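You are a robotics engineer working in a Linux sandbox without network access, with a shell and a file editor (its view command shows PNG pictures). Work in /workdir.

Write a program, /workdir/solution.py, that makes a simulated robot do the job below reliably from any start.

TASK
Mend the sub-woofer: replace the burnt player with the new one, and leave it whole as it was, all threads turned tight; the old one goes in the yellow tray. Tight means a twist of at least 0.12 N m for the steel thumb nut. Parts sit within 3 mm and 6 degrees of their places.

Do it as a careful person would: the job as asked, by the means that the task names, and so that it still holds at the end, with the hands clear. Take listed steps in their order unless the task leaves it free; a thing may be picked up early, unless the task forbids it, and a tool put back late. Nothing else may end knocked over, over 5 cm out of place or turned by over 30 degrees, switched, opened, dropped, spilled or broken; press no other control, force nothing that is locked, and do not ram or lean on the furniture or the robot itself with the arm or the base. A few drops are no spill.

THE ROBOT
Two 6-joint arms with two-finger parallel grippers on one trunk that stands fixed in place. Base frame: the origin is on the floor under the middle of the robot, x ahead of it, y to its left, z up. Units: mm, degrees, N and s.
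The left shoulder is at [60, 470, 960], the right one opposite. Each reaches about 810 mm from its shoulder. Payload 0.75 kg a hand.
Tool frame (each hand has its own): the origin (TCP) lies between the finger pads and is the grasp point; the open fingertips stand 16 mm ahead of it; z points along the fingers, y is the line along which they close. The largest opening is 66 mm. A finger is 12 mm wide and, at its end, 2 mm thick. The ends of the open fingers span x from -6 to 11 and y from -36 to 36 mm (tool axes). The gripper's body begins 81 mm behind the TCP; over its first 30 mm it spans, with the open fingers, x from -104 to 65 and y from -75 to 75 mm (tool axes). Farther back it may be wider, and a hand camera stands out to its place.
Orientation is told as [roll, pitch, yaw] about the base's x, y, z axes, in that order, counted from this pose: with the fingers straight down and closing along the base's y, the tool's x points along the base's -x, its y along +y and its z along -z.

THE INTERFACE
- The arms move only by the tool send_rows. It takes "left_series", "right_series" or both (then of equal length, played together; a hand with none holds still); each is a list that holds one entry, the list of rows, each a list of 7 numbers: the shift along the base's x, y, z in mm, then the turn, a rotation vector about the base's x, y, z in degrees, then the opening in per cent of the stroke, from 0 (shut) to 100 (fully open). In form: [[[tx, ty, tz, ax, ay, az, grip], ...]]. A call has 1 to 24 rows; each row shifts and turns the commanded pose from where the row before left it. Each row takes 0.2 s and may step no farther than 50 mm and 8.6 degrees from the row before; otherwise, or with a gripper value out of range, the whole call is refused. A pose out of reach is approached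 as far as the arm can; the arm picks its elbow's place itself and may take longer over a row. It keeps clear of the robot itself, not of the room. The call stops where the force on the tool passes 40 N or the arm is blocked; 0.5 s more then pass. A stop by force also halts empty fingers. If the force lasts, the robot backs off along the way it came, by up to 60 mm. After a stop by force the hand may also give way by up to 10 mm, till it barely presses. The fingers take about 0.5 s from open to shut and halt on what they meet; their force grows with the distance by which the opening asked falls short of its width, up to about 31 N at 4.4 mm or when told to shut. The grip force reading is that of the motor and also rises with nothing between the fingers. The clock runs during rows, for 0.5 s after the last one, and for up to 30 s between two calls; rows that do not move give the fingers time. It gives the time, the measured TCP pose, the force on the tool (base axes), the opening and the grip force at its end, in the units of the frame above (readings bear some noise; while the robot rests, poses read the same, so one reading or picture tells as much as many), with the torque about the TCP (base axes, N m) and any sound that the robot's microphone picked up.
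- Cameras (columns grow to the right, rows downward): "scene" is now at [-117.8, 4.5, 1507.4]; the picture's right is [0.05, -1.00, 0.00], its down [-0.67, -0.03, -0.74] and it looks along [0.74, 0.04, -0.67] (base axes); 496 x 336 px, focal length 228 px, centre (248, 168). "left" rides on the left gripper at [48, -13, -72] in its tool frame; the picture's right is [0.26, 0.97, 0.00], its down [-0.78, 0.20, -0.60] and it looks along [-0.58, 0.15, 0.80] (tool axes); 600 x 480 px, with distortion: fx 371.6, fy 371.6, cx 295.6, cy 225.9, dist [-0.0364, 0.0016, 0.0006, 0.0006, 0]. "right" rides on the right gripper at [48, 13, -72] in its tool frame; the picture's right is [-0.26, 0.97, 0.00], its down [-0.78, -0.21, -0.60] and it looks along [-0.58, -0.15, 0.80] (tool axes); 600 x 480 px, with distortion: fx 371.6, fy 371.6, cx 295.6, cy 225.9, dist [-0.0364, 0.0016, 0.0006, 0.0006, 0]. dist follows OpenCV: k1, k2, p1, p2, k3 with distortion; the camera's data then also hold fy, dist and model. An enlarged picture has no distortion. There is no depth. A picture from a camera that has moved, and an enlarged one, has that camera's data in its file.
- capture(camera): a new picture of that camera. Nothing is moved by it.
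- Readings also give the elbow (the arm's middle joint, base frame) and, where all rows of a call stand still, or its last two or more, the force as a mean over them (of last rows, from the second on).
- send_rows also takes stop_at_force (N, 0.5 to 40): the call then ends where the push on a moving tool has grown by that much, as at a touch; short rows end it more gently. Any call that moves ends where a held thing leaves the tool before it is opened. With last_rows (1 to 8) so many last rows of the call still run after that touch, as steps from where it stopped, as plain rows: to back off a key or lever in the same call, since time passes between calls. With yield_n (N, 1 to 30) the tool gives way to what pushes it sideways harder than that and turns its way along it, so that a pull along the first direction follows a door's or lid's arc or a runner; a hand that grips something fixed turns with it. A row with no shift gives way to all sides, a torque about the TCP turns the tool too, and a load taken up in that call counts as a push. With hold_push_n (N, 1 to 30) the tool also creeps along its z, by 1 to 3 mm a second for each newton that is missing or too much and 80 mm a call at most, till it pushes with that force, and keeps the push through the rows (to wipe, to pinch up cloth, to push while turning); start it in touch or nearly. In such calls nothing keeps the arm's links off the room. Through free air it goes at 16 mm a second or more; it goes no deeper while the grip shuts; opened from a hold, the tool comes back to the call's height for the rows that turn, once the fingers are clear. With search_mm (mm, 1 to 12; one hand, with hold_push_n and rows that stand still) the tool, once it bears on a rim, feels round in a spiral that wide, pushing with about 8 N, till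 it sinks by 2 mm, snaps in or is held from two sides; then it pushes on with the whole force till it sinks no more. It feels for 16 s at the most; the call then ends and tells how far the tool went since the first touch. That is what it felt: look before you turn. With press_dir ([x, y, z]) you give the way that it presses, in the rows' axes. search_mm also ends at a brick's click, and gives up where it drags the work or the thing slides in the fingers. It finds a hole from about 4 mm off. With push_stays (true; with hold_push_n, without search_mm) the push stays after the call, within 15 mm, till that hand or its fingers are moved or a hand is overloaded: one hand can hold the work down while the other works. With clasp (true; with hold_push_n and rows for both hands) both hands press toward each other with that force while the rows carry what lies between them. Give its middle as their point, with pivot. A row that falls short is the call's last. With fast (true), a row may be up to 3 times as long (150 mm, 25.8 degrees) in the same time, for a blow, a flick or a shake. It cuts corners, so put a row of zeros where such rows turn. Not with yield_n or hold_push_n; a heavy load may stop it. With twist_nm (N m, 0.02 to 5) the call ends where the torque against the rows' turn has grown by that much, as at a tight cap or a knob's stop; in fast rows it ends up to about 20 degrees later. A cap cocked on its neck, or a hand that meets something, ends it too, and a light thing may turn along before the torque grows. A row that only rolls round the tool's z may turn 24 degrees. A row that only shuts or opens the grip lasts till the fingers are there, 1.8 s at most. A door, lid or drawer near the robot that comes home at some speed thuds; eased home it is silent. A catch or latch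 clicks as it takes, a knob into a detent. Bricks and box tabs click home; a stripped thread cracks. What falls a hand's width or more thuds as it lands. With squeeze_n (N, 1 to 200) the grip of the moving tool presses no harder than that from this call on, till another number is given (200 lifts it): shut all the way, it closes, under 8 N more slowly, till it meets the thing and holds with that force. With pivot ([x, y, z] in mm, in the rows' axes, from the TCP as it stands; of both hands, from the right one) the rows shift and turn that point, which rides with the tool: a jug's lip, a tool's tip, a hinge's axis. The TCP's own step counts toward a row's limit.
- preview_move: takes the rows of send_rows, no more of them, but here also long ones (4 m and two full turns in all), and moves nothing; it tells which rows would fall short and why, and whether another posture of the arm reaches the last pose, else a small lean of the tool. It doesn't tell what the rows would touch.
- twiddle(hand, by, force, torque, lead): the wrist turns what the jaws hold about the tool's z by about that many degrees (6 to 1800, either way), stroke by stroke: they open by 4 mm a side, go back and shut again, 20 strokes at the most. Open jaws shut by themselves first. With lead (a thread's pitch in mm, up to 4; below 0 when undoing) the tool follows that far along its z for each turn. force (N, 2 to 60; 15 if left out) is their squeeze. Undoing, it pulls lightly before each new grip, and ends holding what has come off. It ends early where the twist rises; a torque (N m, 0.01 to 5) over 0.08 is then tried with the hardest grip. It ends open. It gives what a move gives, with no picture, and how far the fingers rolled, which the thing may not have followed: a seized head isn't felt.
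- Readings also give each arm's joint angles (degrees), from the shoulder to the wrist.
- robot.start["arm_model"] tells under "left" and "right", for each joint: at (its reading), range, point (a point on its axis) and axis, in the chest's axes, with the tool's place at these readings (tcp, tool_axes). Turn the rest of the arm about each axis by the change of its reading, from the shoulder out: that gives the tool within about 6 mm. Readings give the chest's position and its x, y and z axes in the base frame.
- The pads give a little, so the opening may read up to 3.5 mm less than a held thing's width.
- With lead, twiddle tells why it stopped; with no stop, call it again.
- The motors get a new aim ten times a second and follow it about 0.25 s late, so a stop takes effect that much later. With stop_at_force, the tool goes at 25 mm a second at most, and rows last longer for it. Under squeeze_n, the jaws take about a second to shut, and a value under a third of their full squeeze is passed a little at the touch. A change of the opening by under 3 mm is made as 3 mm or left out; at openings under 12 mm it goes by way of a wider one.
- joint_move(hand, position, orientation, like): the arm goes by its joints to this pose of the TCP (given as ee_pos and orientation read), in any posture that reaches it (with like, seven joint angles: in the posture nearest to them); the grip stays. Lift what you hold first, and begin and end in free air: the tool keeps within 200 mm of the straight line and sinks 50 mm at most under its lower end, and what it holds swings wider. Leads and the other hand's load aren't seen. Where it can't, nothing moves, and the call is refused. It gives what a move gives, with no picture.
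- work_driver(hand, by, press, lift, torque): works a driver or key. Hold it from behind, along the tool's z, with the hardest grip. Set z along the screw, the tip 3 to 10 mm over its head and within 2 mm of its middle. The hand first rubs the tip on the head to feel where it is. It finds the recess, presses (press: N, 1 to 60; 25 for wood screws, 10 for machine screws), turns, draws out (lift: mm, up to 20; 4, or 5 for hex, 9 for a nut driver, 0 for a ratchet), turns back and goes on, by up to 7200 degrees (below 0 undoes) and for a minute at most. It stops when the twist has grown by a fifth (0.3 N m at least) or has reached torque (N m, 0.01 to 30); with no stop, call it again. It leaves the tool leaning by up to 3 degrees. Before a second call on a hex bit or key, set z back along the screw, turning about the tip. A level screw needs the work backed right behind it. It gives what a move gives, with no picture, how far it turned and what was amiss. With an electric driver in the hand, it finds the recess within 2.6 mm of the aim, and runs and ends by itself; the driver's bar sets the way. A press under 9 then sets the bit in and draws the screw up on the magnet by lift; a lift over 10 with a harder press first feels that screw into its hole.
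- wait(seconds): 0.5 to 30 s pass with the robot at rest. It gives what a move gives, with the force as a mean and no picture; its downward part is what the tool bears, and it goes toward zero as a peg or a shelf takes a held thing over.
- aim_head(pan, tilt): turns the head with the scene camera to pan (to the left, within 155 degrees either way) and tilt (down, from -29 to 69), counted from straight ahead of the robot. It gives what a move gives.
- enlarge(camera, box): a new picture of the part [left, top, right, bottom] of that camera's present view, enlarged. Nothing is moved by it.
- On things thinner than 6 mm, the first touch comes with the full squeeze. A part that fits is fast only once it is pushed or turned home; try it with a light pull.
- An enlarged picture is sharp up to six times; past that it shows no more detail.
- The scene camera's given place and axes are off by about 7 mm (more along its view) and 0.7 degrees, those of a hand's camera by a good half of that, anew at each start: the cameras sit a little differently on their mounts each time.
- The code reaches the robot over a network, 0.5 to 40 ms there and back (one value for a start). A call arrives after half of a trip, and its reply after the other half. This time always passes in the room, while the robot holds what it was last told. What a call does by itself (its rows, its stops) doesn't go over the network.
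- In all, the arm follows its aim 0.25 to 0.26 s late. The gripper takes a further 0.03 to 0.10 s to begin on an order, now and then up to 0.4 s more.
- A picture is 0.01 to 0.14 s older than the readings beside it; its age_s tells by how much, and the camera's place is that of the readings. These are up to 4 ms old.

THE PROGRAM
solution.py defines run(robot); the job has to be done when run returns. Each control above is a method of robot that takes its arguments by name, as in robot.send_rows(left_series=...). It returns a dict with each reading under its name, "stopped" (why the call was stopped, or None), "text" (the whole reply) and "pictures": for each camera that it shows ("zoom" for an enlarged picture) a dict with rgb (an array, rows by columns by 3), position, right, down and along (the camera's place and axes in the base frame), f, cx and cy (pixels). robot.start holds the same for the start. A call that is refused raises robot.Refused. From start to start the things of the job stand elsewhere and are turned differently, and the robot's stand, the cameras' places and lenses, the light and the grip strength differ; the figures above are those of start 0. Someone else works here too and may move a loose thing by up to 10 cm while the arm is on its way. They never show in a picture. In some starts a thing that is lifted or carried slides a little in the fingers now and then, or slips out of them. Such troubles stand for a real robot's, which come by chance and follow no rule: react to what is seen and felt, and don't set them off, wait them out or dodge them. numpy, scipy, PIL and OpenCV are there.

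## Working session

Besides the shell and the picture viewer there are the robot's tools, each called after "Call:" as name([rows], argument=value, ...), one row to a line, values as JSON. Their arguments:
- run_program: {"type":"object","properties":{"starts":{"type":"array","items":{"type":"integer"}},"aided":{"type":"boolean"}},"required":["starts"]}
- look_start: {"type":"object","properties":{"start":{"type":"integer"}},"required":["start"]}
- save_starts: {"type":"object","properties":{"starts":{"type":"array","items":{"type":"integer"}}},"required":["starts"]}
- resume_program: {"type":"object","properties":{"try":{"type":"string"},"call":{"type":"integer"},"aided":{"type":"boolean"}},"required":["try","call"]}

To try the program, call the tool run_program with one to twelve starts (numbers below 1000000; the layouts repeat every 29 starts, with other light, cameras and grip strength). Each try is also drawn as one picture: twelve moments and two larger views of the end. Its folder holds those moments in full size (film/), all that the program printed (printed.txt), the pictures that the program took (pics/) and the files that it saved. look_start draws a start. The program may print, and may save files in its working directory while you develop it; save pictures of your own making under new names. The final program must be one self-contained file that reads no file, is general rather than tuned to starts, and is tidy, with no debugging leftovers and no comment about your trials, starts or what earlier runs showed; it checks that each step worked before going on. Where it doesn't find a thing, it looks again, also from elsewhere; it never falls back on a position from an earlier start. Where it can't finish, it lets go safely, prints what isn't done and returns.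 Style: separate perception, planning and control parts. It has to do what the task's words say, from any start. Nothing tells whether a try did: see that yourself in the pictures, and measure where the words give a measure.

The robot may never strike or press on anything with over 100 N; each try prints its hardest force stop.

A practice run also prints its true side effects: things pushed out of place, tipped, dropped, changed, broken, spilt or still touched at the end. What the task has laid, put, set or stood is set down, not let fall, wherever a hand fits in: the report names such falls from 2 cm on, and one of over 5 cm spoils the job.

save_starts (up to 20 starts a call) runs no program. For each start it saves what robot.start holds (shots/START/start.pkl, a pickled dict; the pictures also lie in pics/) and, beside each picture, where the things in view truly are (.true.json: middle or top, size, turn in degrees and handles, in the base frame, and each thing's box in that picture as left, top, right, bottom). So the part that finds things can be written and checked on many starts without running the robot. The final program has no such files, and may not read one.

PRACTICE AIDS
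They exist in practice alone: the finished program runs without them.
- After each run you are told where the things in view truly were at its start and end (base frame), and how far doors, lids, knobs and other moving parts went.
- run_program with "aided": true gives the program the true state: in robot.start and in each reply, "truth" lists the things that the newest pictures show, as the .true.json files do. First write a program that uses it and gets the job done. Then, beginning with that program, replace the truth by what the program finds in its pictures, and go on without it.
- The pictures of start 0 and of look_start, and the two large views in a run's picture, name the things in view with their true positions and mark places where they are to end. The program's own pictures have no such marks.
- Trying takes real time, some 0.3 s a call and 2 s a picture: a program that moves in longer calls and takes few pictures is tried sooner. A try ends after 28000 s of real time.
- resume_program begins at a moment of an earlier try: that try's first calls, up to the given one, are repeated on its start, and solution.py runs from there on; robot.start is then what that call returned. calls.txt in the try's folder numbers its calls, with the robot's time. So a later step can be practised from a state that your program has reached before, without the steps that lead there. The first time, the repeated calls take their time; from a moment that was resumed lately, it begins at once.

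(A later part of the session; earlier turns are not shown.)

```bash
cd /workdir && cat src/c_shapes.py src/d_world.py src/e_model.py src/f_ground.py
```

```text
# ======================================================================================
# Perception: what the things look like. Each has its origin in the middle of its underside
# and its x along its length; in the sub-woofer, x points to the bass port.
# ======================================================================================

TIP = 16.  # from the TCP to the fingertips
DECK = 110.  # the board under the face panel
SHAFTS = [(-76., 38.), (-40., 38.), (-4., 38.)]
STUDS = [(-83., -38.), (23., -38.)]
CRADLE = (-30., -38.)
PORT = (62., 0.)


def finger_shape(opening, grown=0.):
    shape = Shape(.8)
    for side in (-1, 1):
        y = opening / 2 - .09
        front, rear, outer = np.array([[7.2, side * y, TIP], [-2.6, side * y, TIP - .19], [7.2, side * (y + 2.06), TIP]])
        for start, end in ((rear, rear + 40 * np.array([-.358, side * .1, -1])), (front, rear),
                           (outer + 30 * np.array([.202, side * .438, -1]), outer)):
            inset = .5 * unit(end - start)
            shape.line(start + inset, end - inset, -side)
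        normals = np.array([[0, 0, 1], [1, 0, .202], [-1, 0, .358], [0, -side, -.1], [0, side, .438], [0, 0, -1]])
        shape.hull(normals, (normals * [front, front, rear, front, outer, -80 * UP]).sum(1) + grown)
        y0, y1 = sorted((side * (y + 4), side * (y + 30)))
        shape.block(0, 28, y0, y1, -70, -36)
    return shape


def cabinet_shape():
    shape = Shape(2.)
    shape.rect(-104.6, 104.6, -74.6, 74.6, DECK)
    shape.block(-104.5, 104.5, -74.5, 74.5, 0, DECK)
    shape.block(-50, 50, -83, -74.5, 10, 100)
    shape.rect(-90.1, 13.4, 15.6, 61.8, 111.3, -1)
    shape.circle(*PORT, 116.5, 20.4, -1)
    shape.post(*PORT, DECK, 116.5, 24)
    for x, y in SHAFTS:
        shape.circle(x, y, 125.8, 8, 1)
        shape.post(x, y, DECK, 125.8, 8)
        shape.post(x, y, 135, 153, 3, -1)
    for x, y in STUDS:
        shape.post(x, y, 112, 133, 2.4, 0)
    for x, y in grid((-97, 97), (-67, 67)):
        shape.block(x - 4.5, x + 4.5, y - 4.5, y + 4.5, DECK, 117.5)
    ribs = Shape(2.)
    for x, y, dx, dy in ((0, 17.1, 42, 1.5), (0, -17.1, 42, 1.5), (44.15, 0, 1.5, 15), (-44.15, 0, 1.5, 15)):
        ribs.rect(x - dx, x + dx, y - dy, y + dy, 0, -1)
        ribs.block(x - dx, x + dx, y - dy, y + dy, 0, 4)
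    return shape.join(ribs, (*CRADLE, DECK))


def panel_shape():
    shape = Shape(2.5)
    shape.rect(-105, 105, -75, 75, 32)
    shape.block(-105, 105, -75, 75, -1, 32)
    for y in (12, 5, -2, -9):
        shape.rect(-90, 0, y - 2.5, y, 32, -1)
    shape.rect(-67.5, 7.5, -50.5, -25.5, 32, -1)
    for x, y in SHAFTS:
        shape.circle(x, y, 32, 5, -1)
    shape.circle(*PORT, 40, 29)
    shape.circle(*PORT, 40, 24.5)
    shape.post(*PORT, 32, 40, 29)
    shape.paint(GREY, grid((-97, 20, 97), (-65, 20, 65)), 32)
    return shape


def knob_shape():
    shape = Shape(1.5)
    shape.circle(0, 0, 15, 8.7)
    shape.circle(0, 0, 0, 8.9, -1)
    shape.post(0, 0, 0, 15, 8.9, -1)
    shape.paint(DARK, ring(5.5, 8), 15)
    return shape


def nut_shape():
    shape = Shape(1.)
    shape.circle(0, 0, 12, 10.4)
    shape.circle(0, 0, 12, 2.8)
    shape.post(0, 0, 0, 12, 10.4)
    shape.paint(GREY, ring(6.5, 8), 12)
    return shape


def frame_shape():
    shape = Shape(2.)
    shape.rect(-63, 63, -19, 19, 4.5)
    shape.rect(-37.5, 37.5, -12.3, 12.3, 4.5)
    for side in (-1, 1):
        shape.circle(53 * side, 0, 4.5, 3.6)
        shape.block(-63, 63, *sorted((12.3 * side, 19 * side)), 0, 4.5)
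        shape.block(*sorted((37.5 * side, 63 * side)), -19, 19, 0, 4.5)
    return shape


def player_shape(new):
    shape = Shape(1.5)
    shape.rect(-34.9, 34.9, -10.6, 10.6, 33)
    shape.block(-34.9, 34.9, -10.6, 10.6, 9, 33)
    shape.rect(-42, 42, -15, 15, 9)
    shape.block(-42, 42, -15, 15, 0, 9)
    shape.paint(GREEN, np.r_[grid((-30, -10, 10, 30), (-13, 13)), grid((-39, 39), (-8, 8))], 9)
    for x in (-27.4, -19.5, -11.6, -3.7) if new else (-27.4,):
        shape.rect(x - 3.1, x + 3.1, -8.3, -3.7, 33, 1)
    if new:
        shape.rect(5.8, 21.2, 1.3, 7.5, 33, 1)
        shape.rect(7.2, 19.8, 2.7, 6.1, 33, -1)
        shape.paint(DARK, [(-32, 4), (-14, -2), (2, 6), (2, 0), (2, -6), (25, 3), (31, 3), (28, 7)], 33)
    else:
        shape.circle(-7.3, .6, 33, 9.5, 1)
        shape.rect(17.7, 35.5, -6, 6, 33, 1)
    return shape


def tray_shape():
    shape = Shape(3.)
    shape.rect(-60, 60, -42.5, 42.5, 21.5)
    shape.block(-60, 60, -42.5, 42.5, 0, 4)
    for side in (-1, 1):
        shape.block(-60, 60, *sorted((39.5 * side, 42.5 * side)), 0, 21.5)
        shape.block(*sorted((57 * side, 60 * side)), -42.5, 42.5, 0, 21.5)
    shape.paint(YELLOW, grid((-45, -15, 15, 45), (-30, 30)), 14)
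    return shape


# ======================================================================================
# The world as it is believed to be
# ======================================================================================

class Mishap(Exception):
    """A step did not go as expected."""


class Lost(Mishap):
    """A thing is not where it was believed to be."""

    def __init__(self, part):
        super().__init__(f"the {part.name} is not where it was expected")
        self.part = part


class Part:
    """A loose thing, where it is, and how it is handled.

    It stands on the table or rides on a carrier: the sub-woofer or a hand. `hold` is the place
    of the fingertips on it, `width` the opening read there, `closings` the headings of the hand,
    `leans` its leans about the closing line. It meets its mates `depth` above its `seat`."""

    def __init__(self, name, shape, seat=(0, 0, 0), hold=(0, 0, 0), width=0., depth=0.,
                 closings=(0, 180), leans=(0,), period=360):
        self.name, self.shape, self.seat = name, shape, shift(*seat)
        self.hold, self.width, self.depth = np.array(hold, float), width, depth
        self.closings, self.leans = closings, leans
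        self.period = period  # it looks the same after this turn; 0 if it is round
        corners = np.concatenate(shape.corners)
        self.half, self.height = np.abs(corners[:, :2]).max(0), corners[:, 2].max()
        self.gape = min(width + 16, 66.)
        self.carrier, self.local, self.seated = None, None, False

    @property
    def pose(self):
        return self.local if self.carrier is None else self.carrier.pose @ self.local

    def place(self, T, carrier=None):
        self.local = T if carrier is None else inv(carrier.pose) @ T
        self.carrier, self.seated = carrier, False


class Woofer(Part):
    """The cabinet. Its place is part of the calibration, as the arms are gauged against it."""

    def __init__(self, calibration):
        super().__init__("sub-woofer", cabinet_shape(), hold=(*PORT, 143.3), width=57.4,
                         closings=range(0, 360, 10), leans=range(-45, 46, 5))
        self.calibration = calibration

    @property
    def pose(self):
        return self.calibration.box()


class Bench:
    """All the things of the job."""

    def __init__(self, calibration):
        self.woofer = Woofer(calibration)
        self.knobs = [Part(f"knob {n + 1}", knob_shape(), (*at, 143), (0, 0, 4), 17.1, 11, period=0)
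                      for n, at in enumerate(SHAFTS)]
        self.panel = Part("face panel", panel_shape(), (0, 0, DECK), (*PORT, 33.3), 57.4, 15, (90, 270))
        self.nuts = [Part(f"thumb nut {n + 1}", nut_shape(), (*at, 124), (0, 0, 4.5), 19.4, 12, period=0)
                     for n, at in enumerate(STUDS)]
        self.frame = Part("clamp frame", frame_shape(), (*CRADLE, 119), (0, 0, .6), 36.8, 24, period=180)
        self.old, self.new = (Part(name, player_shape(new), (*CRADLE, DECK), (0, 0, 16), 20.9, 4,
                                   leans=range(-50, 51, 10))
                              for name, new in (("burnt player", False), ("new player", True)))
        self.tray = Part("yellow tray", tray_shape(), period=180)
        self.parts = [*self.knobs, self.panel, *self.nuts, self.frame, self.old]
        for part in self.parts:
            self.seat(part)
        self.parts += [self.new, self.tray]
        self.ground = None  # a map of the table and of what else stands on it

    @property
    def table(self):
        return self.woofer.pose[2, 3]

    def seat(self, part):
        part.carrier, part.local, part.seated = self.woofer, part.seat, True

    def assembly(self):
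        """The cabinet with the parts that are in their seats, as one shape."""
        shape = Shape(2.).join(self.woofer.shape, (0, 0, 0))
        for part in self.parts:
            if part.seated:
                shape.join(part.shape, part.local[:3, 3])
        return shape

    def resting(self, but=None):
        """The things whose place is known and that no hand holds."""
        return [thing for thing in (self.woofer, *self.parts) if thing is not but and thing.pose is not None
                and (thing.carrier is None or thing.carrier is self.woofer and but is not self.woofer)]


# ======================================================================================
# Estimation: where the hands truly are
# ======================================================================================

class Kinematics:
    """One arm as its motors read it. Joint vectors leave out the seventh, fixed joint."""
    MOVING = [0, 1, 3, 4, 5, 6]

    def __init__(self, start, side):
        model = start["arm_model"][side]
        chest = pose(np.array(start["chest axes"], float).T, start["chest position"])
        self.home = np.array(model["at"])[self.MOVING]
        self.limits = np.array(model["range"])[self.MOVING]
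        self.axes = unit(np.array(model["axis"])[self.MOVING] @ chest[:3, :3].T)
        self.points = apply(chest, np.array(model["point"])[self.MOVING])
        self.tool = chest @ pose(Rotation.from_matrix(np.array(model["tool_axes"]).T).as_matrix(), model["tcp"])
        self.shoulder, elbow, wrist = self.points[[1, 2, 4]]
        self.hand_length = norm(self.tool[:3, 3] - wrist)
        self.full_reach = norm(elbow - self.shoulder) + norm(wrist - elbow)

    def chain(self, joints):
        """The tool's pose, and each joint's axis and a point on it."""
        T, axes, points = np.eye(4), [], []
        for axis, point, angle in zip(self.axes, self.points, joints - self.home):
            axes.append(T[:3, :3] @ axis)
            points.append(apply(T, point))
            R = turn(axis * angle)
            T = T @ pose(R, point - R @ point)
        return T @ self.tool, np.array(axes), np.array(points)

    def jacobian(self, joints):
        tool, axes, points = self.chain(joints)
        return np.r_[np.radians(np.cross(axes, tool[:3, 3] - points)).T, axes.T]

    def solve(self, goal, joints):
        for _ in range(40):
            error = gap(goal, self.chain(joints)[0])
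            if norm(error) < .01:
                break
            J = self.jacobian(joints)
            step = np.linalg.solve(J.T @ J + 1e-3 * np.eye(6), J.T @ error)
            joints = joints + step / max(1, np.abs(step).max() / 12)
        return joints

    def wrist(self, tool):
        return tool[..., :3, 3] - self.hand_length * tool[..., :3, 2]

    def slack(self, tool):
        """How much farther from the shoulder the wrist could still go."""
        return self.full_reach - np.linalg.norm(self.wrist(tool) - self.shoulder, axis=-1)

    def outward(self, place):
        return unit((place - self.shoulder) * (1, 1, 0))

    def bearing(self, place):
        away = place - self.shoulder
        return np.degrees(np.arctan2(away[..., 1], away[..., 0]))

    def roll(self, tool):
        """How far the hand is turned about its fingers from facing straight outward."""
        R = tool[..., :3, :3] @ FINGERS_DOWN
        yaw = np.degrees(np.arctan2(R[..., 1, 0] - R[..., 0, 1], R[..., 0, 0] + R[..., 1, 1]))
        return wrap(yaw - self.bearing(tool[..., :3, 3]))


class Calibration:
    """A Kalman filter over both arms' errors and the sub-woofer's place, fed by the hand cameras.

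    For each arm: six joint offsets, three sags under gravity, the foot's and the camera's mount.
    For the sub-woofer: x, y, z and heading."""
    ARM_SPREAD = np.r_[1.2, 1, 1.2, 3, 3, 3, .5, .5, .5, 1.5, 1.5, 2, .2, .2, .1, .4, .4, .4, .15, .15, .15]
    NOISE = np.r_[.25, .25, .25, .07, .07, .07]

    def __init__(self, arms, box):
        size = len(self.ARM_SPREAD)
        self.arms = arms
        self.part = {"left": slice(0, size), "right": slice(size, 2 * size)}
        self.state = np.r_[np.zeros(2 * size), box[:3, 3], heading(box)]
        self.covariance = np.diag(np.r_[self.ARM_SPREAD, self.ARM_SPREAD, 15, 15, 15, 3] ** 2)
        self.mounts = {}

    def box(self, state=None):
        x, y, z, angle = (self.state if state is None else state)[-4:]
        return shift(x, y, z) @ spin(angle)

    def move_box(self, box):
        self.state[[-4, -3, -1]] = *box[:2, 3], heading(box)
        self.doubt_box(10, 5)

    def doubt_box(self, distance, angle):
        self.covariance[-4:, -4:] += np.diag(np.square([distance, distance, 0, angle]))

    def tool(self, side, read, joints, state=None):
        """The true pose of a tool that reads as given."""
        errors, arm = (self.state if state is None else state)[self.part[side]], self.arms[side]
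        plain, axes, points = arm.chain(joints)
        hand_middle = apply(plain, (0, 0, -100))
        lever = np.einsum("ij,ij->i", np.cross(hand_middle - points, -UP), axes)
        offsets = errors[:6].copy()
        offsets[1:5] += errors[[6, 7, 8, 8]] * lever[1:5] / (500, 300, 100, 100)
        foot = shift(*arm.shoulder)
        return foot @ motion(errors[9:15]) @ inv(foot) @ arm.chain(joints + offsets)[0] @ inv(plain) @ read

    def mount(self, side, state=None):
        return motion((self.state if state is None else state)[self.part[side]][15:]) @ self.mounts[side]

    def innovation(self, side, read, joints, fit, frame, state):
        """How the seen box differs from the expected one, the slope of that, and its covariance."""
        def error(values):
            camera = self.tool(side, read, joints, values) @ self.mount(side, values)
            return gap(inv(frame) @ fit.T @ inv(self.box(values)) @ camera @ frame, np.eye(4))

        residual, slope = error(state), np.zeros((6, len(state)))
        for k in np.r_[np.arange(len(state))[self.part[side]], -4:0]:
            nudged = state.copy()
            nudged[k] += .01
            slope[:, k] = (residual - error(nudged)) / .01
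        return residual, slope, slope @ self.covariance @ slope.T + fit.covariance + np.diag(self.NOISE ** 2)

    def surprise(self, *sighting):
        residual, _, covariance = self.innovation(*sighting, self.state)
        return float(np.sqrt(residual @ np.linalg.solve(covariance, residual)))

    def learn(self, *sighting):
        state = self.state
        for _ in range(2):
            residual, slope, covariance = self.innovation(*sighting, state)
            gain = self.covariance @ slope.T @ np.linalg.inv(covariance)
            state = self.state + gain @ (residual + slope @ (state - self.state))
        self.state = state
        self.covariance -= gain @ covariance @ gain.T


# ======================================================================================
# Perception: the table
# ======================================================================================

MAP_X, MAP_Y, MAP_CELL = (100, 800), (-640, 640), 2.
LOW, TALL = 12., 120.  # heights given to what is beside the bare table, and to what stands on it


def map_cells(points):
    cells = np.round((points[..., :2] - (MAP_X[0], MAP_Y[0])) / MAP_CELL)
    return np.clip(cells, 0, np.r_[np.diff(MAP_X), np.diff(MAP_Y)] / MAP_CELL - 1).astype(np.int32)


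def disc(radius):
    return cv2.getStructuringElement(cv2.MORPH_ELLIPSE, (2 * int(radius / MAP_CELL) + 1,) * 2)


def cleaned(mask, gaps, specks):
    """The mask with gaps filled and specks removed, each up to that radius."""
    filled = cv2.morphologyEx(mask.astype(np.uint8), cv2.MORPH_CLOSE, disc(gaps))
    return cv2.morphologyEx(filled, cv2.MORPH_OPEN, disc(specks))


def ground_map(view, things, table):
    """A map that is 0 on bare table. What the known things hide is taken to be bare."""
    rgb, seen = view.overhead(np.arange(*MAP_X, MAP_CELL), np.arange(*MAP_Y, MAP_CELL), table)
    eye, known = view.pose[:3, 3], np.zeros(seen.shape, np.uint8)
    for thing in things:
        corners = apply(thing.pose, np.concatenate(thing.shape.corners))
        behind = eye + (corners - eye) * (eye[2] - table) / (eye[2] - corners[:, 2:])
        cv2.fillConvexPoly(known, cv2.convexHull(map_cells(behind)), 1)
    known = cv2.dilate(known, disc(16))

    shades = np.log(cv2.GaussianBlur(rgb.astype(np.float32), (0, 0), 1) + 10)
    plain = seen & (np.hypot(*gradients(shades, .6)).max(-1) < .025) & (known == 0)
    beside = plain & (cv2.dilate(known, disc(30)) > 0)
    unlike = shades - np.median(shades[beside], 0)
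    alike = seen & (np.ptp(unlike, axis=-1) < .07) & (np.abs(unlike.mean(-1)) < .45)
    _, labels = cv2.connectedComponents(cleaned(plain & alike | known, 2, 18))
    bare = (labels == np.bincount(labels[labels > 0]).argmax()).astype(np.uint8)

    top = cv2.fillConvexPoly(np.zeros_like(bare), cv2.convexHull(cv2.findNonZero(bare)), 1)
    soft = np.abs(shades - cv2.GaussianBlur(shades, (0, 0), 2)).max(-1) < .04
    shadows = top & cv2.dilate(known, disc(60)) & soft & seen
    bare = cleaned(bare | shadows, 2, 18)
    flat = bare | cleaned(alike, 8, 40)
    standing = cleaned(np.maximum.accumulate(flat, axis=0) - flat, 0, 16)
    return np.select([bare > 0, standing > 0], [0, TALL], LOW).astype(np.float32)
```

```bash
cd /workdir && cat src/g_plan.py src/h_hand.py
```

```text
# ======================================================================================
# Planning
# ======================================================================================

CRUISE = 180.  # the height over the table that fingers and loads keep on their way
REACH_SPARE = 14.


class Relief:
    """A map of heights over the table, to tell where hands and parts have room."""

    def __init__(self, bench, but=None, booked=()):
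        self.table = bench.table
        self.heights = bench.ground.copy()
        for shape, T in [(thing.shape, thing.pose) for thing in bench.resting(but)] + list(booked):
            for corners in shape.corners:
                corners, patch = apply(T, corners), np.zeros_like(self.heights)
                cv2.fillConvexPoly(patch, cv2.convexHull(map_cells(corners)), corners[:, 2].max() - self.table)
                np.maximum(self.heights, patch, out=self.heights)
        self._grown = {0: self.heights}

    def top(self, points, margin=0):
        """The greatest height within the margin of each point."""
        if margin not in self._grown:
            self._grown[margin] = cv2.dilate(self.heights, disc(margin))
        cells = map_cells(points)
        return self._grown[margin][cells[..., 1], cells[..., 0]]

    def has_room(self, part, poses, margin, level=0.):
        outline = grid(*[np.linspace(-half, half, int(half / 5) + 2) for half in part.half], [0])
        if not part.period:
            outline, margin = np.zeros((1, 3)), margin + part.half[0]
        heights = self.top(spread_out(poses, outline), margin)
        return (np.abs(heights - level) < 1).all(-1)

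    def clears(self, arm, tools, opening, margin):
        """Which of the tool poses leave fingers, gripper and forearm clear of everything."""
        fingers = np.array([(x, side * (opening / 2 + y), TIP - h)
                            for h in (0, 6, 13, 21, 30, 42, 55, 70, 85) for side in (-1, 1)
                            for x, y in ((-2.6 - .36 * h, 0), (7.2 + .2 * h, 0), (7.2 + .2 * h, 2 + .44 * h))])
        body = np.r_[grid(np.linspace(-104, 65, 8), np.linspace(-75, 75, 7), [-81]),
                     grid((-104, -20, 65), (-75, -25, 25, 75), (-115, -150)), grid((-40, 40), (-40, 40), (-185, -225))]
        wrist = arm.wrist(tools)[:, None]
        forearm = wrist + unit(arm.shoulder - wrist) * np.arange(0, 241, 40)[:, None]
        free = np.ones(len(tools), bool)
        for points, around, above in ((spread_out(tools, fingers), margin / 5, -1.5),
                                      (spread_out(tools, body), margin, 6), (forearm, 35, 35)):
            free &= (points[..., 2] - self.table - self.top(points, around) > above).all(-1)
        return free


def spread_out(poses, points):
    return np.einsum("nij,pj->npi", poses[:, :3, :3], points, optimize=True) + poses[:, None, :3, 3]


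def grasps(part):
    """The tool's poses on a part, and what each costs."""
    choices = grid(part.closings, part.leans)
    poses = [shift(*part.hold) @ shift(z=4 * np.cos(np.radians(lean)) + 5 * abs(np.sin(np.radians(lean))))
             @ spin(closing) @ pose(FINGERS_DOWN @ turn((0, lean, 0))) @ shift(-1.5, 0, 4 - TIP)
             for closing, lean in choices]
    return np.array(poses), np.abs(choices[:, 1])


def within_reach(arm, tool, spare=8.):
    """The tool's pose, leaned about the fingertips as far as the arm needs to get there."""
    tip = shift(*apply(tool, TIP * UP))
    lean = tip @ pose(turn(.5 * np.cross(arm.outward(tip[:3, 3]), UP))) @ inv(tip)
    for _ in range(140):
        if arm.slack(tool) >= spare:
            break
        tool = lean @ tool
    return tool


def viewpoint(arm, mount, target, distance, roll=0., lean=0.):
    """A tool pose from which the hand's camera has the target in plain view."""
    sight = mount[:3, :3] @ unit((0, -.24, 1))
    for lean in np.arange(lean, 75, 2):
        R = turn(lean * np.cross(arm.outward(target), UP)) @ turn((arm.bearing(target) + roll) * UP) @ FINGERS_DOWN
        tool = pose(R, target - R @ (mount[:3, 3] + distance * sight))
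        if arm.slack(tool) > 20:
            break
    return tool


def route(arm, start, goal, height):
    """Tool poses that lead up to the height, across, and down to the goal, a row apart."""
    def describe(tool):
        lean = np.cross(-UP, tool[:3, 2])
        return np.r_[tool[:3, 3], unit(lean) * np.degrees(np.arccos(np.clip(-tool[2, 2], -1, 1))), arm.roll(tool)]

    def build(state):
        return pose(turn(state[3:6]) @ turn((arm.bearing(state[:3]) + state[6]) * UP) @ FINGERS_DOWN, state[:3])

    corners = np.array([describe(start)] * 2 + [describe(goal)] * 2)
    corners[1:3, 2] = np.maximum(corners[1:3, 2], height)
    poses = []
    for here, there, pace in zip(corners, corners[1:], (20, 30, 20)):
        change = there - here
        count = int(np.ceil(max(norm(change[:3]) / pace, norm(change[3:]) / 6)))
        poses += [within_reach(arm, build(here + change * (k + 1) / count)) for k in range(count)]
        poses += poses[-1:]
    return poses


class Leg:
    """One pick and place: which arm takes the part, as standing how, by which grasp, to where."""

    def __init__(self, side, stance, grasp, target, last):
        self.side, self.stance, self.grasp, self.target, self.last = side, stance, grasp, target, last


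class Planner:
    def __init__(self, bench, arms):
        self.bench, self.arms = bench, arms
        self.sides = list(arms)
        self.worker = None  # the arm that takes the sub-woofer apart
        self.booked = {}  # the parking place of each part

    def costs(self, part, poses, relief, spare=0.):
        """What it costs to hold a part at each pose, by arm and grasp; infinite where it can't be."""
        holds, leans = grasps(part)
        tools = np.asarray(poses).reshape(-1, 1, 4, 4) @ holds
        costs = np.full((len(tools), len(self.arms), len(holds)), np.inf)
        for index, arm in enumerate(self.arms.values()):
            roll = np.abs(arm.roll(tools))
            inward = -np.einsum("...i,...i", tools[..., :3, 2], arm.outward(tools[..., :3, 3]))
            near = np.linalg.norm((arm.wrist(tools) - arm.shoulder)[..., :2], axis=-1)
            fine = (arm.slack(shift(z=part.depth + 15) @ tools) > REACH_SPARE + spare) & (roll < 135 - spare)
            fine &= (inward < .35 - spare / 100) & (near > 215 + spare)
            if fine.any():
                fine[fine] = relief.clears(arm, tools[fine], part.gape, 10 + spare)
            costs[:, index] = np.where(fine, leans + (roll / 30) ** 2, np.inf)
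        return costs

    def stances(self, part):
        """Turns of a part that don't matter, or that the closing fingers will give it, and their costs."""
        if part.seated:
            return [(np.eye(4), 0)]
        if not part.period:
            return [(spin(angle), abs(angle) / 3) for angle in range(-90, 90, 15)]
        if len(part.leans) > 1:
            middle = shift(z=part.height * 2 / 3)
            return [(middle @ spin(swing) @ pose(turn((rock, 0, 0))) @ inv(middle), 8 * abs(rock) + 5 * abs(swing))
                    for rock, swing in grid((0, -8, 8, -16, 16, -24, 24), (0, -15, 15))]
        return [(np.eye(4), 0)]

    def booked_relief(self, part):
        return Relief(self.bench, part, [(other.shape, T) for other, T in self.booked.items() if other is not part])

    def free_spots(self, part, headings, margin, pitch=15):
        """The poses on the bare table where a part has room, also from the places booked for others."""
        relief = self.booked_relief(part)
        places = grid(np.arange(*MAP_X, pitch), np.arange(*MAP_Y, pitch), [self.bench.table])
        places = places[relief.top(places, margin) == 0]
        poses = np.array([shift(*place) @ spin(angle) for place in places for angle in headings]).reshape(-1, 4, 4)
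        return poses[relief.has_room(part, poses, margin)]

    def leg(self, part, goals, prices=0., held_by=None):
        """The first leg of the cheapest way to one of the goals, if need be by way of the table."""
        relief, goals = Relief(self.bench, part), np.array(goals)
        turns, turn_costs = map(np.array, zip(*self.stances(part)))
        take = self.costs(part, part.pose @ turns, relief) + turn_costs[:, None, None]
        if held_by:
            take[:] = np.inf
            grasp = np.argmin([norm(rotvec(part.local @ hold)) for hold in grasps(part)[0]])
            take[0, self.sides.index(held_by), grasp] = 0
        put = direct = self.costs(part, goals, relief) + np.reshape(prices, (-1, 1, 1))
        targets = goals
        if (take.min(0) + put.min(0)).min() > 120:
            spots = self.free_spots(part, range(0, 360, 20), 25, 25)
            if len(spots):
                stop, targets = self.costs(part, spots, relief, 8), np.r_[goals, spots]
                for _ in range(2):
                    onward = (stop + put.min(0)).min((1, 2), keepdims=True)
                    put = np.r_[direct, stop + onward + 80]
        total = take.min(0) + put.min(0)
        if not np.isfinite(total.min()):
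            raise Mishap(f"no way was found to move the {part.name}")
        arm, grasp = np.unravel_index(total.argmin(), total.shape)
        target = put[:, arm, grasp].argmin()
        return Leg(self.sides[arm], turns[take[:, arm, grasp].argmin()], grasps(part)[0][grasp],
                   targets[target], target < len(goals))

    def book(self, part):
        """Books a place on the table for a seated part, near its seat and well clear of other things."""
        relief = self.booked_relief(part)
        seat = self.bench.woofer.pose @ part.seat
        tools = shift(z=part.depth + 15) @ seat @ grasps(part)[0]
        usable = np.array([(arm.slack(tools) > REACH_SPARE) & (abs(arm.roll(tools)) < 125) & (side == self.worker)
                           for side, arm in self.arms.items()])
        for margin in (26, 18):
            spots = self.free_spots(part, heading(seat) + np.arange(-90, 91, 30), margin)
            costs = np.where(usable, self.costs(part, spots, relief, 12), np.inf).min((1, 2))
            costs += [norm(gap(spot, seat)) / 5 for spot in spots]
            if np.isfinite(costs).any():
                self.booked[part] = spots[costs.argmin()]
                return self.booked[part]
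        raise Mishap(f"there is no room on the table for the {part.name}")

    def slide_is_free(self, goals, margin):
        woofer, relief = self.bench.woofer, Relief(self.bench, self.bench.woofer)
        free = relief.has_room(woofer, goals, margin)
        for share in (.3, .6):
            free &= relief.has_room(woofer, share * goals + (1 - share) * woofer.pose, 0)
        return free

    def working_place(self):
        """The nearest place for the sub-woofer where the arm with more room reaches every part upright."""
        bench, box = self.bench, self.bench.woofer.pose
        if self.worker is None:
            spots = self.free_spots(bench.frame, (0, 90), 30) @ grasps(bench.frame)[0][0]
            self.worker = max(self.arms, key=lambda side: np.sum(self.arms[side].slack(spots) > 30))
        arm = self.arms[self.worker]
        tools = np.array([shift(z=part.depth + 15) @ part.seat @ grasps(part)[0][0]
                          for part in (bench.panel, bench.frame, *bench.knobs, *bench.nuts)])
        if arm.slack(box @ tools).min() > REACH_SPARE + 4:
            return box
        steps = sorted(grid(np.arange(-200, 201, 5), np.arange(-200, 201, 5)), key=norm)
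        places = np.array([shift(*step) @ box for step in steps])
        places = places[arm.slack(places[:, None] @ tools).min(1) > REACH_SPARE + 12]
        for margin in (25, 10):
            free = self.slide_is_free(places, margin)
            if free.any():
                return places[free][0]
        raise Mishap("the sub-woofer can't be brought within reach")

    def slide(self, goal):
        """The arm and the grasp on the port's ring by which to slide the sub-woofer to the goal."""
        woofer = self.bench.woofer
        costs = self.costs(woofer, [woofer.pose], Relief(self.bench))[0] \
            + self.costs(woofer, [goal], Relief(self.bench, woofer))[0]
        if not np.isfinite(costs.min()):
            raise Mishap("the sub-woofer is out of reach")
        arm, grasp = np.unravel_index(costs.argmin(), costs.shape)
        return self.sides[arm], grasps(woofer)[0][grasp]


# ======================================================================================
# Control: one hand
# ======================================================================================

STILL = np.zeros(6)


class Hand:
    STROKE = 66.
    PLAY = np.array([.11, .38, .28, .1, .14, .05])  # how far each joint's aim leads it, by friction

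    def __init__(self, robot, side, calibration):
        self.robot, self.side, self.calibration = robot, side, calibration
        self.arm = calibration.arms[side]
        self.note(robot.start)
        self.told_mount = inv(self.arm.tool) @ View(robot.start["pictures"][side]).read
        calibration.mounts[side] = self.told_mount
        self.grip, self.load, self.sounds = 100., None, ""
        self.aim = self.read  # the pose that the rows have commanded
        self.free_lag = STILL  # how the aim differed from the tool when that was last in free air

    # ---- readings

    def note(self, reply):
        angles = reply[self.side + "_orientation"]
        self.read = pose(Rotation.from_euler("xyz", angles, degrees=True).as_matrix() @ FINGERS_DOWN,
                         reply[self.side + "_ee_pos"])
        self.joints = np.array(reply[self.side + "_joint angles"], float)[Kinematics.MOVING]
        self.opening = float(reply[self.side + "_grip_width"])
        self.force = np.array(reply[self.side + "_force"], float)
        self.torque = np.array(reply[self.side + "_torque"], float)

    @property
    def pose(self):
        return self.calibration.tool(self.side, self.read, self.joints)

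    def reading_for(self, goal):
        """What the tool will read when it truly is at the goal."""
        joints = self.joints.copy()
        for waypoint in route(self.arm, self.read, goal, 0)[3::4]:
            joints = self.arm.solve(waypoint, joints)
        read = goal
        for _ in range(3):
            joints = self.arm.solve(within_reach(self.arm, read), joints)
            read = read @ inv(self.calibration.tool(self.side, read, joints)) @ goal
        return within_reach(self.arm, read)

    # ---- moves through free air

    def send(self, steps, grips=None, **options):
        """Plays rows. Tells whether a stop that the options ask for has ended them."""
        grips = [self.grip] * len(steps) if grips is None else grips
        rows = [[float(value) for value in step] + [float(grip)] for step, grip in zip(steps, grips)]
        self.grip = grips[-1]
        for first in range(0, len(rows), 24):
            reply = self.robot.send_rows(**{self.side + "_series": [rows[first:first + 24]]}, **options)
            self.note(reply)
            self.sounds += " ".join(line for line in reply["text"].splitlines() if line.startswith("heard"))
            if reply["stopped"] or "short" in reply["text"]:
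                self.aim = self.read
                if options and reply["stopped"]:
                    return True
                raise Mishap(f"the {self.side} arm stopped: {reply['stopped'] or 'it fell short'}")
            for step in steps[first:first + 24]:
                self.aim = moved(self.aim, step)
        return False

    def lead(self, six, joints=None):
        """How far the aim has to run ahead of the tool to overcome the joints' friction."""
        J = self.arm.jacobian(self.joints if joints is None else joints)
        wanted = np.linalg.solve(J.T @ J + 1e-2 * np.eye(6), J.T @ six)
        return J @ (self.PLAY * np.sign(wanted) * np.clip(np.abs(wanted) / (.3 * self.PLAY), 0, 1) ** 2)

    def nudge(self, six, pace=8.):
        """A short, straight move that leaves no strain in the joints."""
        six = np.r_[six, np.zeros(6 - len(six))]
        steps = split(six, pace)
        steps[0] = steps[0] + self.lead(six)
        end = self.arm.solve(moved(self.read, six), self.joints)
        self.send(steps + [STILL, STILL, -self.lead(six, end)])

    def rise(self, height, pace=8.):
        self.nudge(gap(self.reading_for(shift(z=height) @ self.pose), self.read), pace)

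    def travel(self, goal):
        """Goes to a pose by way of a height at which hand and load pass over everything."""
        hanging = TIP
        if self.load:
            hanging = max(TIP, self.pose[2, 3] - apply(self.load.pose, np.concatenate(self.load.shape.corners))[:, 2].min())
        height = self.calibration.box()[2, 3] + CRUISE + hanging + self.read[2, 3] - self.pose[2, 3]
        change = gap(goal, self.pose)
        if norm(change[:2]) < 8 and norm(change[3:]) < 8:
            height = 0
        poses = [self.read] + route(self.arm, self.read, self.reading_for(goal), height)
        self.send([step for here, there in zip(poses, poses[1:]) for step in split(gap(there, here), 45)] + [STILL])

    def settle(self, goal, across=.35, along=1.5, angle=.6):
        """Corrects the tool's pose till it is at the goal."""
        wanted = self.reading_for(goal)
        lag = gap(self.aim, self.read)
        for _ in range(10):
            error = gap(wanted @ shift(z=TIP), self.read @ shift(z=TIP))
            if error[2] < 0 and self.force[2] > 9:
                error[2] = 0
            if norm(error[:2]) < across and abs(error[2]) < along and norm(error[3:]) < angle:
                break
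            if norm((gap(self.aim, self.read) - lag)[:3]) > 20:
                raise Mishap(f"the {self.side} hand is held back")
            self.nudge(gap(wanted, self.read) * (1, 1, abs(error[2]) > along / 2, 1, 1, 1), 5)
        self.free_lag = gap(self.aim, self.read)

    def retire(self):
        """Goes out of the way of the other arm and of the scene camera."""
        side = np.sign(self.arm.shoulder[1])
        goal = pose(FINGERS_DOWN, self.arm.shoulder + (190, -40 * side, 130))
        if norm(gap(goal, self.pose)[:3]) > 40:
            self.travel(goal)

    # ---- moves in touch

        self.send([STILL], [float(np.clip(100 * opening / self.STROKE, 0, 100))])

    def ease(self):
        """Takes back whatever the hand presses or pulls with, without moving it."""
        self.send(split(self.free_lag - gap(self.aim, self.read), 6) + [STILL])

    def sink(self, goal, push=4., steer_above=0.):
        """Goes down over the goal till it bears with that push, or is 8 mm under it.

        Keeps over the goal while higher above it than `steer_above`. Gives the height left."""
        wanted = self.reading_for(goal)
        down = np.r_[0, 0, -2., 0, 0, 0]
        step, drag = down + self.lead(5 * down), 3.
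        for _ in range(70):
            before = self.read[2, 3]
            self.send([step])
            error = gap(goal, self.pose)
            if before - self.read[2, 3] > 1.5 and self.force[2] < drag + 2:
                drag = max(drag, self.force[2])
            if self.force[2] > drag + push or error[2] > 8:
                break
            step = down * (2 if error[2] < -8 and self.force[2] < drag + 1 else 1)
            if -error[2] > steer_above and self.force[2] < drag + 2:
                step = step + np.r_[np.clip(.8 * error[:2], -1, 1), 0, .5 * gap(wanted, self.read)[3:]]
        return -error[2]

    def pull(self, height, force):
        """Draws straight up till it has risen that far or pulls with that force; tells whether it rose."""
        start = self.pose
        up = np.r_[0, 0, 3., 0, 0, 0]
        step = up + self.lead(3 * up)
        for _ in range(60):
            before = self.read[2, 3]
            self.send([step])
            error = gap(start, self.pose)
            if -error[2] >= height or self.force[2] < -force:
                break
            step = up + np.r_[np.clip(.6 * error[:2], -1, 1), 0, .4 * error[3:]] * (self.read[2, 3] - before > .5)
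        return -error[2] >= height

    def strokes(self, angle, count):
        """Turns what is between the fingers, anticlockwise from above, taking a new grip each time."""
        half = np.r_[0, 0, 0, -self.read[:3, 2] * angle / 2]
        self.send([STILL, -half, -half, STILL, half, half] * count, [41, 41, 41, 0, 0, 0] * count)


def split(six, pace):
    """A move as rows of at most that many mm, and of a turn that a row allows."""
    count = int(max(1, np.ceil(norm(six[:3]) / pace), np.ceil(norm(six[3:]) / 7.5)))
    return [six / count] * count
```

```bash
cd /workdir && cat src/i_eyes.py src/j_skills.py src/k_job.py
```

```text
# ======================================================================================
# Looking: taking pictures from the right places, and keeping the beliefs up to date
# ======================================================================================

TABLE_GUESS = 740.
FOUND = .42  # the least score at which a thing counts as seen


class Eyes:
    def __init__(self, robot, bench, hands, calibration):
        self.robot, self.bench, self.hands, self.calibration = robot, bench, hands, calibration
        self.scene_fix = np.eye(4)  # brings the scene camera into line with the hands

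    # ---- pictures

    def zoomed(self, camera, view, points):
        """An enlarged picture of these points (camera frame), if they are in the camera's view."""
        pixels, size = view.project(points), (view.width, view.height)
        low, high = np.clip(pixels.min(0), 0, size), np.clip(pixels.max(0), 0, size)
        if (high - low).min() < 20:
            return view
        return View(self.robot.enlarge(camera=camera, box=[int(value) for value in (*low, *high)])["pictures"]["zoom"])

    def scene(self, centre, reach):
        view = View(self.robot.capture(camera="scene")["pictures"]["scene"])
        corners = centre + grid((-1, 1), (-1, 1), (0, 1)) * np.r_[np.broadcast_to(reach, 2), 40]
        view = self.zoomed("scene", view, apply(inv(self.scene_fix @ view.read), corners))
        view.pose = self.scene_fix @ view.read
        return view

    def through(self, hand, of_load=False):
        view, mount = View(self.robot.capture(camera=hand.side)["pictures"][hand.side]), self.calibration.mount(hand.side)
        hand.read = view.read @ inv(hand.told_mount)
        if of_load and not hand.load.period:
            view = self.zoomed(hand.side, view, apply(inv(mount), grid((-14, 18), (-14, 14), (0, 24))))
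        view.pose = hand.pose @ mount
        view.screens.append((finger_shape(hand.opening, .7), inv(mount)))
        if hand.load and not of_load:
            view.screens.append((hand.load.shape, inv(mount) @ hand.load.local))
        return view

    def look_at(self, hand, target, distance, roll=0., lean=0.):
        tool = viewpoint(hand.arm, hand.told_mount, target, distance, roll, lean)
        while apply(tool, TIP * UP)[2] < self.bench.table + CRUISE + 10:
            distance += 10
            tool = viewpoint(hand.arm, hand.told_mount, target, distance, roll, lean)
        hand.travel(tool)
        return self.through(hand)

    def views_around(self, centre):
        """Views for a search, nearest first, each with the middle and the radius of what it covers."""
        for hand in self.hands.values():
            hand.retire()
        centre = np.r_[centre[:2], self.bench.table]
        tiles = sorted(grid((330, 560), np.arange(-460, 461, 230), [centre[2]]), key=lambda tile: norm(tile - centre))
        for tile in [centre] + tiles:
            yield self.scene(tile, 170), tile, 135
        for tile in [centre] + tiles[:6]:
            for hand in sorted(self.hands.values(), key=lambda hand: norm(tile - hand.arm.shoulder)):
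                if 330 < norm(tile - hand.arm.shoulder) < 800 and not hand.load:
                    view = self.look_at(hand, tile, 340)
                    hand.retire()
                    yield view, tile, 150

    # ---- the sub-woofer

    def spot_woofer(self, view, centre, radius, rise):
        shape = self.bench.assembly()
        score, T = best_standing(view, shape, overhead_guesses(view, shape, np.eye(4), centre, radius, range(0, 360, 4)), rise)
        return level(T) if score > FOUND - .07 else None

    def survey(self):
        """Finds the things of the job, gauges both arms against the sub-woofer and maps the table."""
        for hand in self.hands.values():
            hand.retire()
        for pan in (0, 35, -35):
            self.robot.aim_head(pan=pan, tilt=52)
            middle = apply(spin(pan), (460, 0, TABLE_GUESS))
            wide = self.scene(middle, (280, 600))
            box = self.spot_woofer(wide, middle, 400, 3)
            if box is not None:
                box = self.spot_woofer(self.scene(apply(box, DECK * UP), 150), box[:3, 3], 40, 5)
            if box is not None:
                break
        else:
            raise Mishap("the sub-woofer was not found")
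        self.calibration.state[-4:] = *box[:3, 3], heading(box)
        for hand in sorted(self.hands.values(), key=lambda hand: norm(box[:3, 3] - hand.arm.shoulder)):
            self.gauge(hand)
        self.scene_fix = self.calibration.box() @ inv(box) @ self.scene_fix
        wide.pose = self.scene_fix @ wide.read
        middle[2] = self.bench.table
        for part in (self.bench.tray, self.bench.new):
            self.seek(part, part.pose[:3, 3] if self.spot(wide, part, middle, 400) else middle)
        self.bench.ground = ground_map(wide, self.bench.resting(), self.bench.table)

    def gauge(self, hand):
        """Learns where the camera sits from the fingers, then the arm's errors from several views."""
        self.look_at(hand, apply(self.calibration.box(), 142 * UP), 280)
        told = seen = inv(hand.told_mount)
        for opening, widths in ((66, (15, 12, 8, 6, 4, 3, 2, 1, 1, 1)), (36, (3, 2, 1, 1))):
            hand.set_grip(opening)
            view = self.through(hand)
            view.screens.clear()
            seen = refine(view, finger_shape(hand.opening), told, np.eye(4), (4, 4, 4, .5, .5, .5), seen, widths).T
        self.calibration.mounts[hand.side] = inv(seen)
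        hand.set_grip(66)
        for distance, roll, lean in ((280, 0, 0), (230, 55, 5), (230, -55, 5), (190, 0, 25), (170, 0, 0)):
            self.sight(hand, self.look_at(hand, apply(self.calibration.box(), 142 * UP), distance, roll, lean), 0)
        hand.retire()

    def sight(self, hand, view=None, doubt=1.5):
        """Measures the sub-woofer from a hand's camera. It may have slid by `doubt` mm, or been moved."""
        view, shape, calibration = view or self.through(hand), self.bench.assembly(), self.calibration
        frame = inv(calibration.mount(hand.side))

        def best_fit(reach):
            expected = inv(view.pose) @ calibration.box()
            starts = [expected] + (swivel_guesses(view, shape, expected, reach) if reach else [])
            return max((refine(view, shape, expected, frame, (20, 20, 20, 6, 6, 6) if not doubt else (8, 8, 3, 1, 1, 4), start)
                        for start in starts), key=lambda fit: fit.merit)

        fit = best_fit(0)
        if fit.merit < .7 or not doubt:
            fit = best_fit(70)
        if fit.merit < .5:
            box = self.spot_woofer(view, calibration.box()[:3, 3], 140, 2)
            if box is not None:
                calibration.move_box(box)
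                fit = best_fit(20)
        if fit.merit < .5:
            raise Lost(self.bench.woofer)
        sighting = hand.side, hand.read, hand.joints, fit, frame
        calibration.doubt_box(doubt, doubt / 2)
        if calibration.surprise(*sighting) > 6:
            calibration.doubt_box(15, 6)
        calibration.learn(*sighting)
        view.pose = hand.pose @ calibration.mount(hand.side)
        return view

    # ---- loose parts

    def accept(self, view, part, guesses):
        """Takes the best of the guesses for the part's place, if the picture bears it out."""
        others = [other.pose[:3, 3] for other in self.bench.resting(part) if other.width == part.width]
        guesses = [guess for guess in guesses if all(norm(guess[:3, 3] - other) > 14 for other in others)]
        score, T = best_standing(view, part.shape, guesses)
        if score < FOUND:
            return False
        T = level(T)
        if part.pose is not None and part.period < 360:
            change = heading(T) - heading(part.pose)
            T = T @ spin((wrap(change, part.period) if part.period else 0) - change)
        part.place(T, self.bench.woofer if T[2, 3] > self.bench.table + DECK - 10 else None)
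        return True

    def spot(self, view, part, centre, radius):
        """Looks for a part that stands within the radius of the centre, and at its level."""
        headings = np.arange(0, part.period, 5) if part.period else [0]
        return self.accept(view, part, overhead_guesses(view, part.shape, np.eye(4), centre, radius, headings))

    def confirm(self, hand, part):
        """Measures a thing from close by, where it is believed to be."""
        view = self.through(hand)
        if self.bench.woofer in (part, part.carrier):
            self.sight(hand, view)
        if part is self.bench.woofer or part.seated:
            return
        headings = heading(part.pose) + (np.arange(-8, 9, 4) if part.period else np.zeros(1))
        guesses = overhead_guesses(view, part.shape, np.eye(4), part.pose[:3, 3], 10, headings, 3)
        if not self.accept(view, part, guesses + [part.pose]):
            raise Lost(part)

    def locate(self, hand, part):
        """Looks for a part from well above the place where it was last seen."""
        place = part.pose[:3, 3]
        if not self.spot(self.look_at(hand, place + part.height * UP, 220), part, place, 120):
            raise Lost(part)

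    def seek(self, part, near):
        """Searches the whole table for a thing."""
        for view, centre, radius in self.views_around(near):
            if part is self.bench.woofer:
                box = self.spot_woofer(view, centre, radius + 100, 2)
                if box is not None:
                    return self.calibration.move_box(box)
            elif any(self.spot(view, part, centre + height * UP, radius) for height in self.levels(part)):
                return
        raise Mishap(f"the {part.name} was not found")

    def levels(self, part):
        """The heights over the table at which a part may have come to stand."""
        if part in (self.bench.tray, self.bench.panel) or self.bench.ground is None:
            return [0]
        return [0, DECK + 32] if self.bench.panel.seated else [0, DECK, 32]

    def check_load(self, hand):
        """Measures how the held part sits between the fingers."""
        part, view = hand.load, self.through(hand, of_load=True)
        camera = inv(self.calibration.mount(hand.side))
        pads = shift(1.5, 0, TIP - 4)
        spread = (3, .3, 2, 1, 5, 1.5) if part.period else (2, .3, 1, .5, 3, 1)
        prior = camera @ part.local
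        fit = refine(view, part.shape, prior, camera @ pads, spread)
        if fit.merit > .35:
            part.local = inv(camera) @ fit.T


# ======================================================================================
# Control: handling the parts
# ======================================================================================

STROKE_TURN = 44.  # what the fingers can turn a nut by without touching the player
THREAD_PITCH, THREAD_TURNS = .8, 6


class Skills:
    def __init__(self, bench, hands, eyes, planner):
        self.bench, self.hands, self.eyes, self.planner = bench, hands, eyes, planner

    def call_hand(self, side):
        for hand in self.hands.values():
            if hand.side != side:
                hand.retire()
        return self.hands[side]

    # ---- picking and placing

    def grasp(self, hand, part, hold):
        """Shuts the fingers on a part, with the tool at `hold` in the part's frame."""
        over = max(part.height - part.hold[2], 8)
        hand.grip = 100 * part.gape / Hand.STROKE
        hand.travel(shift(z=over + 18) @ part.pose @ hold)
        self.eyes.confirm(hand, part)
        hand.settle(shift(z=over + 3) @ part.pose @ hold, 1, 2, 1)
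        hand.settle(part.pose @ hold, .5, .7)
        hand.set_grip(0)
        if not -2 < hand.opening - part.width < 4:
            hand.set_grip(part.gape)
            raise Lost(part)

    def lift(self, hand, part, hold, force):
        """Draws the grasped part off its place."""
        held = inv(hold)
        slid = apply(inv(hand.pose) @ part.pose, part.hold) - apply(held, part.hold)
        if not hand.pull(part.depth + 4 if part.seated else 8, force):
            hand.ease()
            hand.set_grip(part.gape)
            raise Mishap(f"the {part.name} does not come off")
        if hand.opening < part.width - 4:
            hand.set_grip(part.gape)
            raise Lost(part)
        part.place(hand.pose @ shift(slid[0], 0, slid[2]) @ held, hand)
        hand.load = part
        hand.rise(12)
        self.eyes.check_load(hand)

    def offer(self, hand, base, target, depth):
        """Lowers the load onto a target that rides on `base`; gives how high over it the load stopped."""
        part = hand.load
        relative = inv(base.pose) @ target if base else None
        hand.travel(shift(z=depth + 22) @ target @ inv(part.local))
        self.eyes.check_load(hand)
        if base:
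            if part is not self.bench.panel:
                self.eyes.confirm(hand, base)
            target = base.pose @ relative
        goal = target @ inv(part.local)
        hand.settle(shift(z=depth + 5) @ goal, .3 if depth else 1.2)
        return hand.sink(goal, steer_above=depth - 2)

    def release(self, hand, carrier=None):
        part = hand.load
        hand.ease()
        part.place(level(part.pose), carrier)
        hand.load = None
        hand.set_grip(part.gape)
        hand.pull(max(part.height - part.hold[2], 8) + 3, 12)
        hand.rise(15)

    def bring(self, part, goals, prices=0., loosen=None):
        """Gets a part into a hand that can put it at one of the goals(); gives the hand and that goal."""
        for _ in range(4):
            holder = next((hand for hand in self.hands.values() if hand.load is part), None)
            leg = self.planner.leg(part, goals(), prices, holder and holder.side)
            hand = self.call_hand(leg.side)
            if not holder:
                if part.carrier is None:
                    self.eyes.locate(hand, part)
                    leg = self.planner.leg(part, goals(), prices)
                    hand = self.call_hand(leg.side)
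                if part.seated and loosen:
                    loosen(hand, part, leg.grasp)
                else:
                    self.grasp(hand, part, leg.stance @ leg.grasp)
                    part.local = part.local @ leg.stance
                    self.lift(hand, part, leg.grasp, 32 if part.seated else 15)
                leg = self.planner.leg(part, goals(), prices, hand.side)
            if leg.last:
                return hand, leg.target
            self.set_down(hand, None, leg.target)
        raise Mishap(f"the {part.name} could not be passed on")

    def set_down(self, hand, base, target):
        part = hand.load
        if abs(self.offer(hand, base, target, 0)) > 6:
            raise Mishap(f"the place for the {part.name} is not free")
        self.release(hand, base if base is self.bench.woofer else None)
        self.eyes.confirm(hand, part)

    # ---- the sub-woofer as a whole

    def slide(self, goal):
        """Slides the closed sub-woofer over the table by the ring of its port."""
        woofer = self.bench.woofer
        side, hold = self.planner.slide(goal)
        hand = self.call_hand(side)
        self.grasp(hand, woofer, hold)
        hold = inv(woofer.pose) @ hand.pose
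        try:
            for _ in range(50):
                error = gap(goal @ hold, hand.pose)
                if norm(error[:2]) < 3:
                    break
                if norm(hand.force[:2]) > 28:
                    raise Mishap("the sub-woofer does not slide")
                ahead = error[:2] * min(1, 10 / norm(error[:2]))
                hand.send(split(np.r_[ahead, np.clip(.3 * (hand.force[2] - 3) + error[2], -2, 1), .3 * error[3:]], 5))
        finally:
            self.eyes.calibration.move_box(hand.pose @ inv(hold))
        hand.ease()
        hand.set_grip(woofer.gape)
        hand.pull(12, 12)
        hand.rise(20)
        self.eyes.sight(hand)

    # ---- threads

    def centre_on(self, hand, nut, hold):
        hand.set_grip(27)
        self.eyes.sight(hand)
        hand.settle(nut.pose @ hold, .4, .8)

    def unscrew(self, hand, nut, hold):
        """Turns a nut till it comes off its stud, and lifts it."""
        end, turned = spin(STROKE_TURN / 2) @ hold, 360 * (nut.local[2, 3] - nut.seat[2, 3]) / THREAD_PITCH
        self.grasp(hand, nut, end)
        while True:
            count = 12 if turned < 360 * (THREAD_TURNS - 1) else 3
            hand.strokes(STROKE_TURN, count)
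            turned += count * STROKE_TURN
            nut.local = shift(z=THREAD_PITCH * min(turned / 360, THREAD_TURNS)) @ nut.seat
            if turned > 360 * THREAD_TURNS:
                if hand.pull(3, 9):
                    break
                hand.ease()
            if turned > 360 * (THREAD_TURNS + 5):
                raise Mishap(f"the {nut.name} does not come off")
            self.centre_on(hand, nut, end)
        nut.local = shift(z=3.5) @ nut.local @ spin(STROKE_TURN / 2)
        self.lift(hand, nut, hold, 14)


# ======================================================================================
# The job
# ======================================================================================

class Job:
    def __init__(self, robot):
        arms = {side: Kinematics(robot.start, side) for side in ("left", "right")}
        calibration = Calibration(arms, shift(z=TABLE_GUESS))
        self.bench = Bench(calibration)
        self.hands = {side: Hand(robot, side, calibration) for side in arms}
        self.eyes = Eyes(robot, self.bench, self.hands, calibration)
        self.planner = Planner(self.bench, arms)
        self.skills = Skills(self.bench, self.hands, self.eyes, self.planner)
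        self.home = None

    def steps(self):
        bench = self.bench
        return [("find the things", self.survey, ()),
                ("bring the sub-woofer within reach", self.make_room, ()),
                *[(f"pull off {knob.name}", self.park, (knob,)) for knob in bench.knobs],
                ("lift off the face panel", self.park, (bench.panel,)),
                *[(f"undo {nut.name}", self.remove_nut, (nut,)) for nut in bench.nuts],
                ("lift off the clamp frame", self.remove_frame, ()),
                ("put the burnt player in the tray", self.discard, ()),
                ("put in the new player", self.insert, (bench.new,)),
                ("put back the clamp frame", self.insert, (bench.frame,))]

    def survey(self):
        self.eyes.survey()
        self.home = self.bench.woofer.pose

    def make_room(self):
        bench, planner = self.bench, self.planner
        planner.booked.clear()
        try:
            place = planner.working_place()
        except Mishap:
            spots = planner.free_spots(bench.new, range(0, 360, 30), 25, 25)
            prices = np.array([-norm(gap(spot, bench.woofer.pose)[:2]) / 3 for spot in spots])
            self.lay(bench.new, None, spots, prices - prices.min())
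            place = planner.working_place()
        if norm(gap(place, bench.woofer.pose)) > 1:
            self.skills.slide(place)
        for part in (bench.panel, *bench.knobs):
            planner.book(part)

    def lay(self, part, base, places, prices=0., loosen=None):
        hand, target = self.skills.bring(part, lambda: base.pose @ np.array(places) if base else places, prices, loosen)
        self.skills.set_down(hand, base, target)

    def park(self, part):
        self.lay(part, None, [self.planner.book(part)])

    def remove_nut(self, nut):
        place = shift(-32 + .75 * (nut.seat[0, 3] - CRADLE[0]), -2, DECK)
        self.lay(nut, self.bench.woofer, [place @ spin(angle) for angle in (-90, 90)], loosen=self.skills.unscrew)

    def remove_frame(self):
        self.lay(self.bench.frame, self.bench.panel, [shift(-36, 0, 32) @ spin(angle) for angle in (-30, 30, 150, 210)])

    def discard(self):
        angles = grid((0, 180), (0, -15, 15, -30, 30))
        self.lay(self.bench.old, self.bench.tray, [shift(z=4) @ spin(angle) for angle in angles.sum(1)], np.abs(angles[:, 1]))

    def insert(self, part):
        woofer = self.bench.woofer
        hand, target = self.skills.bring(part, lambda: [woofer.pose @ part.seat])
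        if self.skills.offer(hand, woofer, target, part.depth) > 2:
            raise Mishap(f"the {part.name} does not go in")
        self.skills.release(hand, woofer)
        self.eyes.confirm(hand, part)
        self.bench.seat(part)
```

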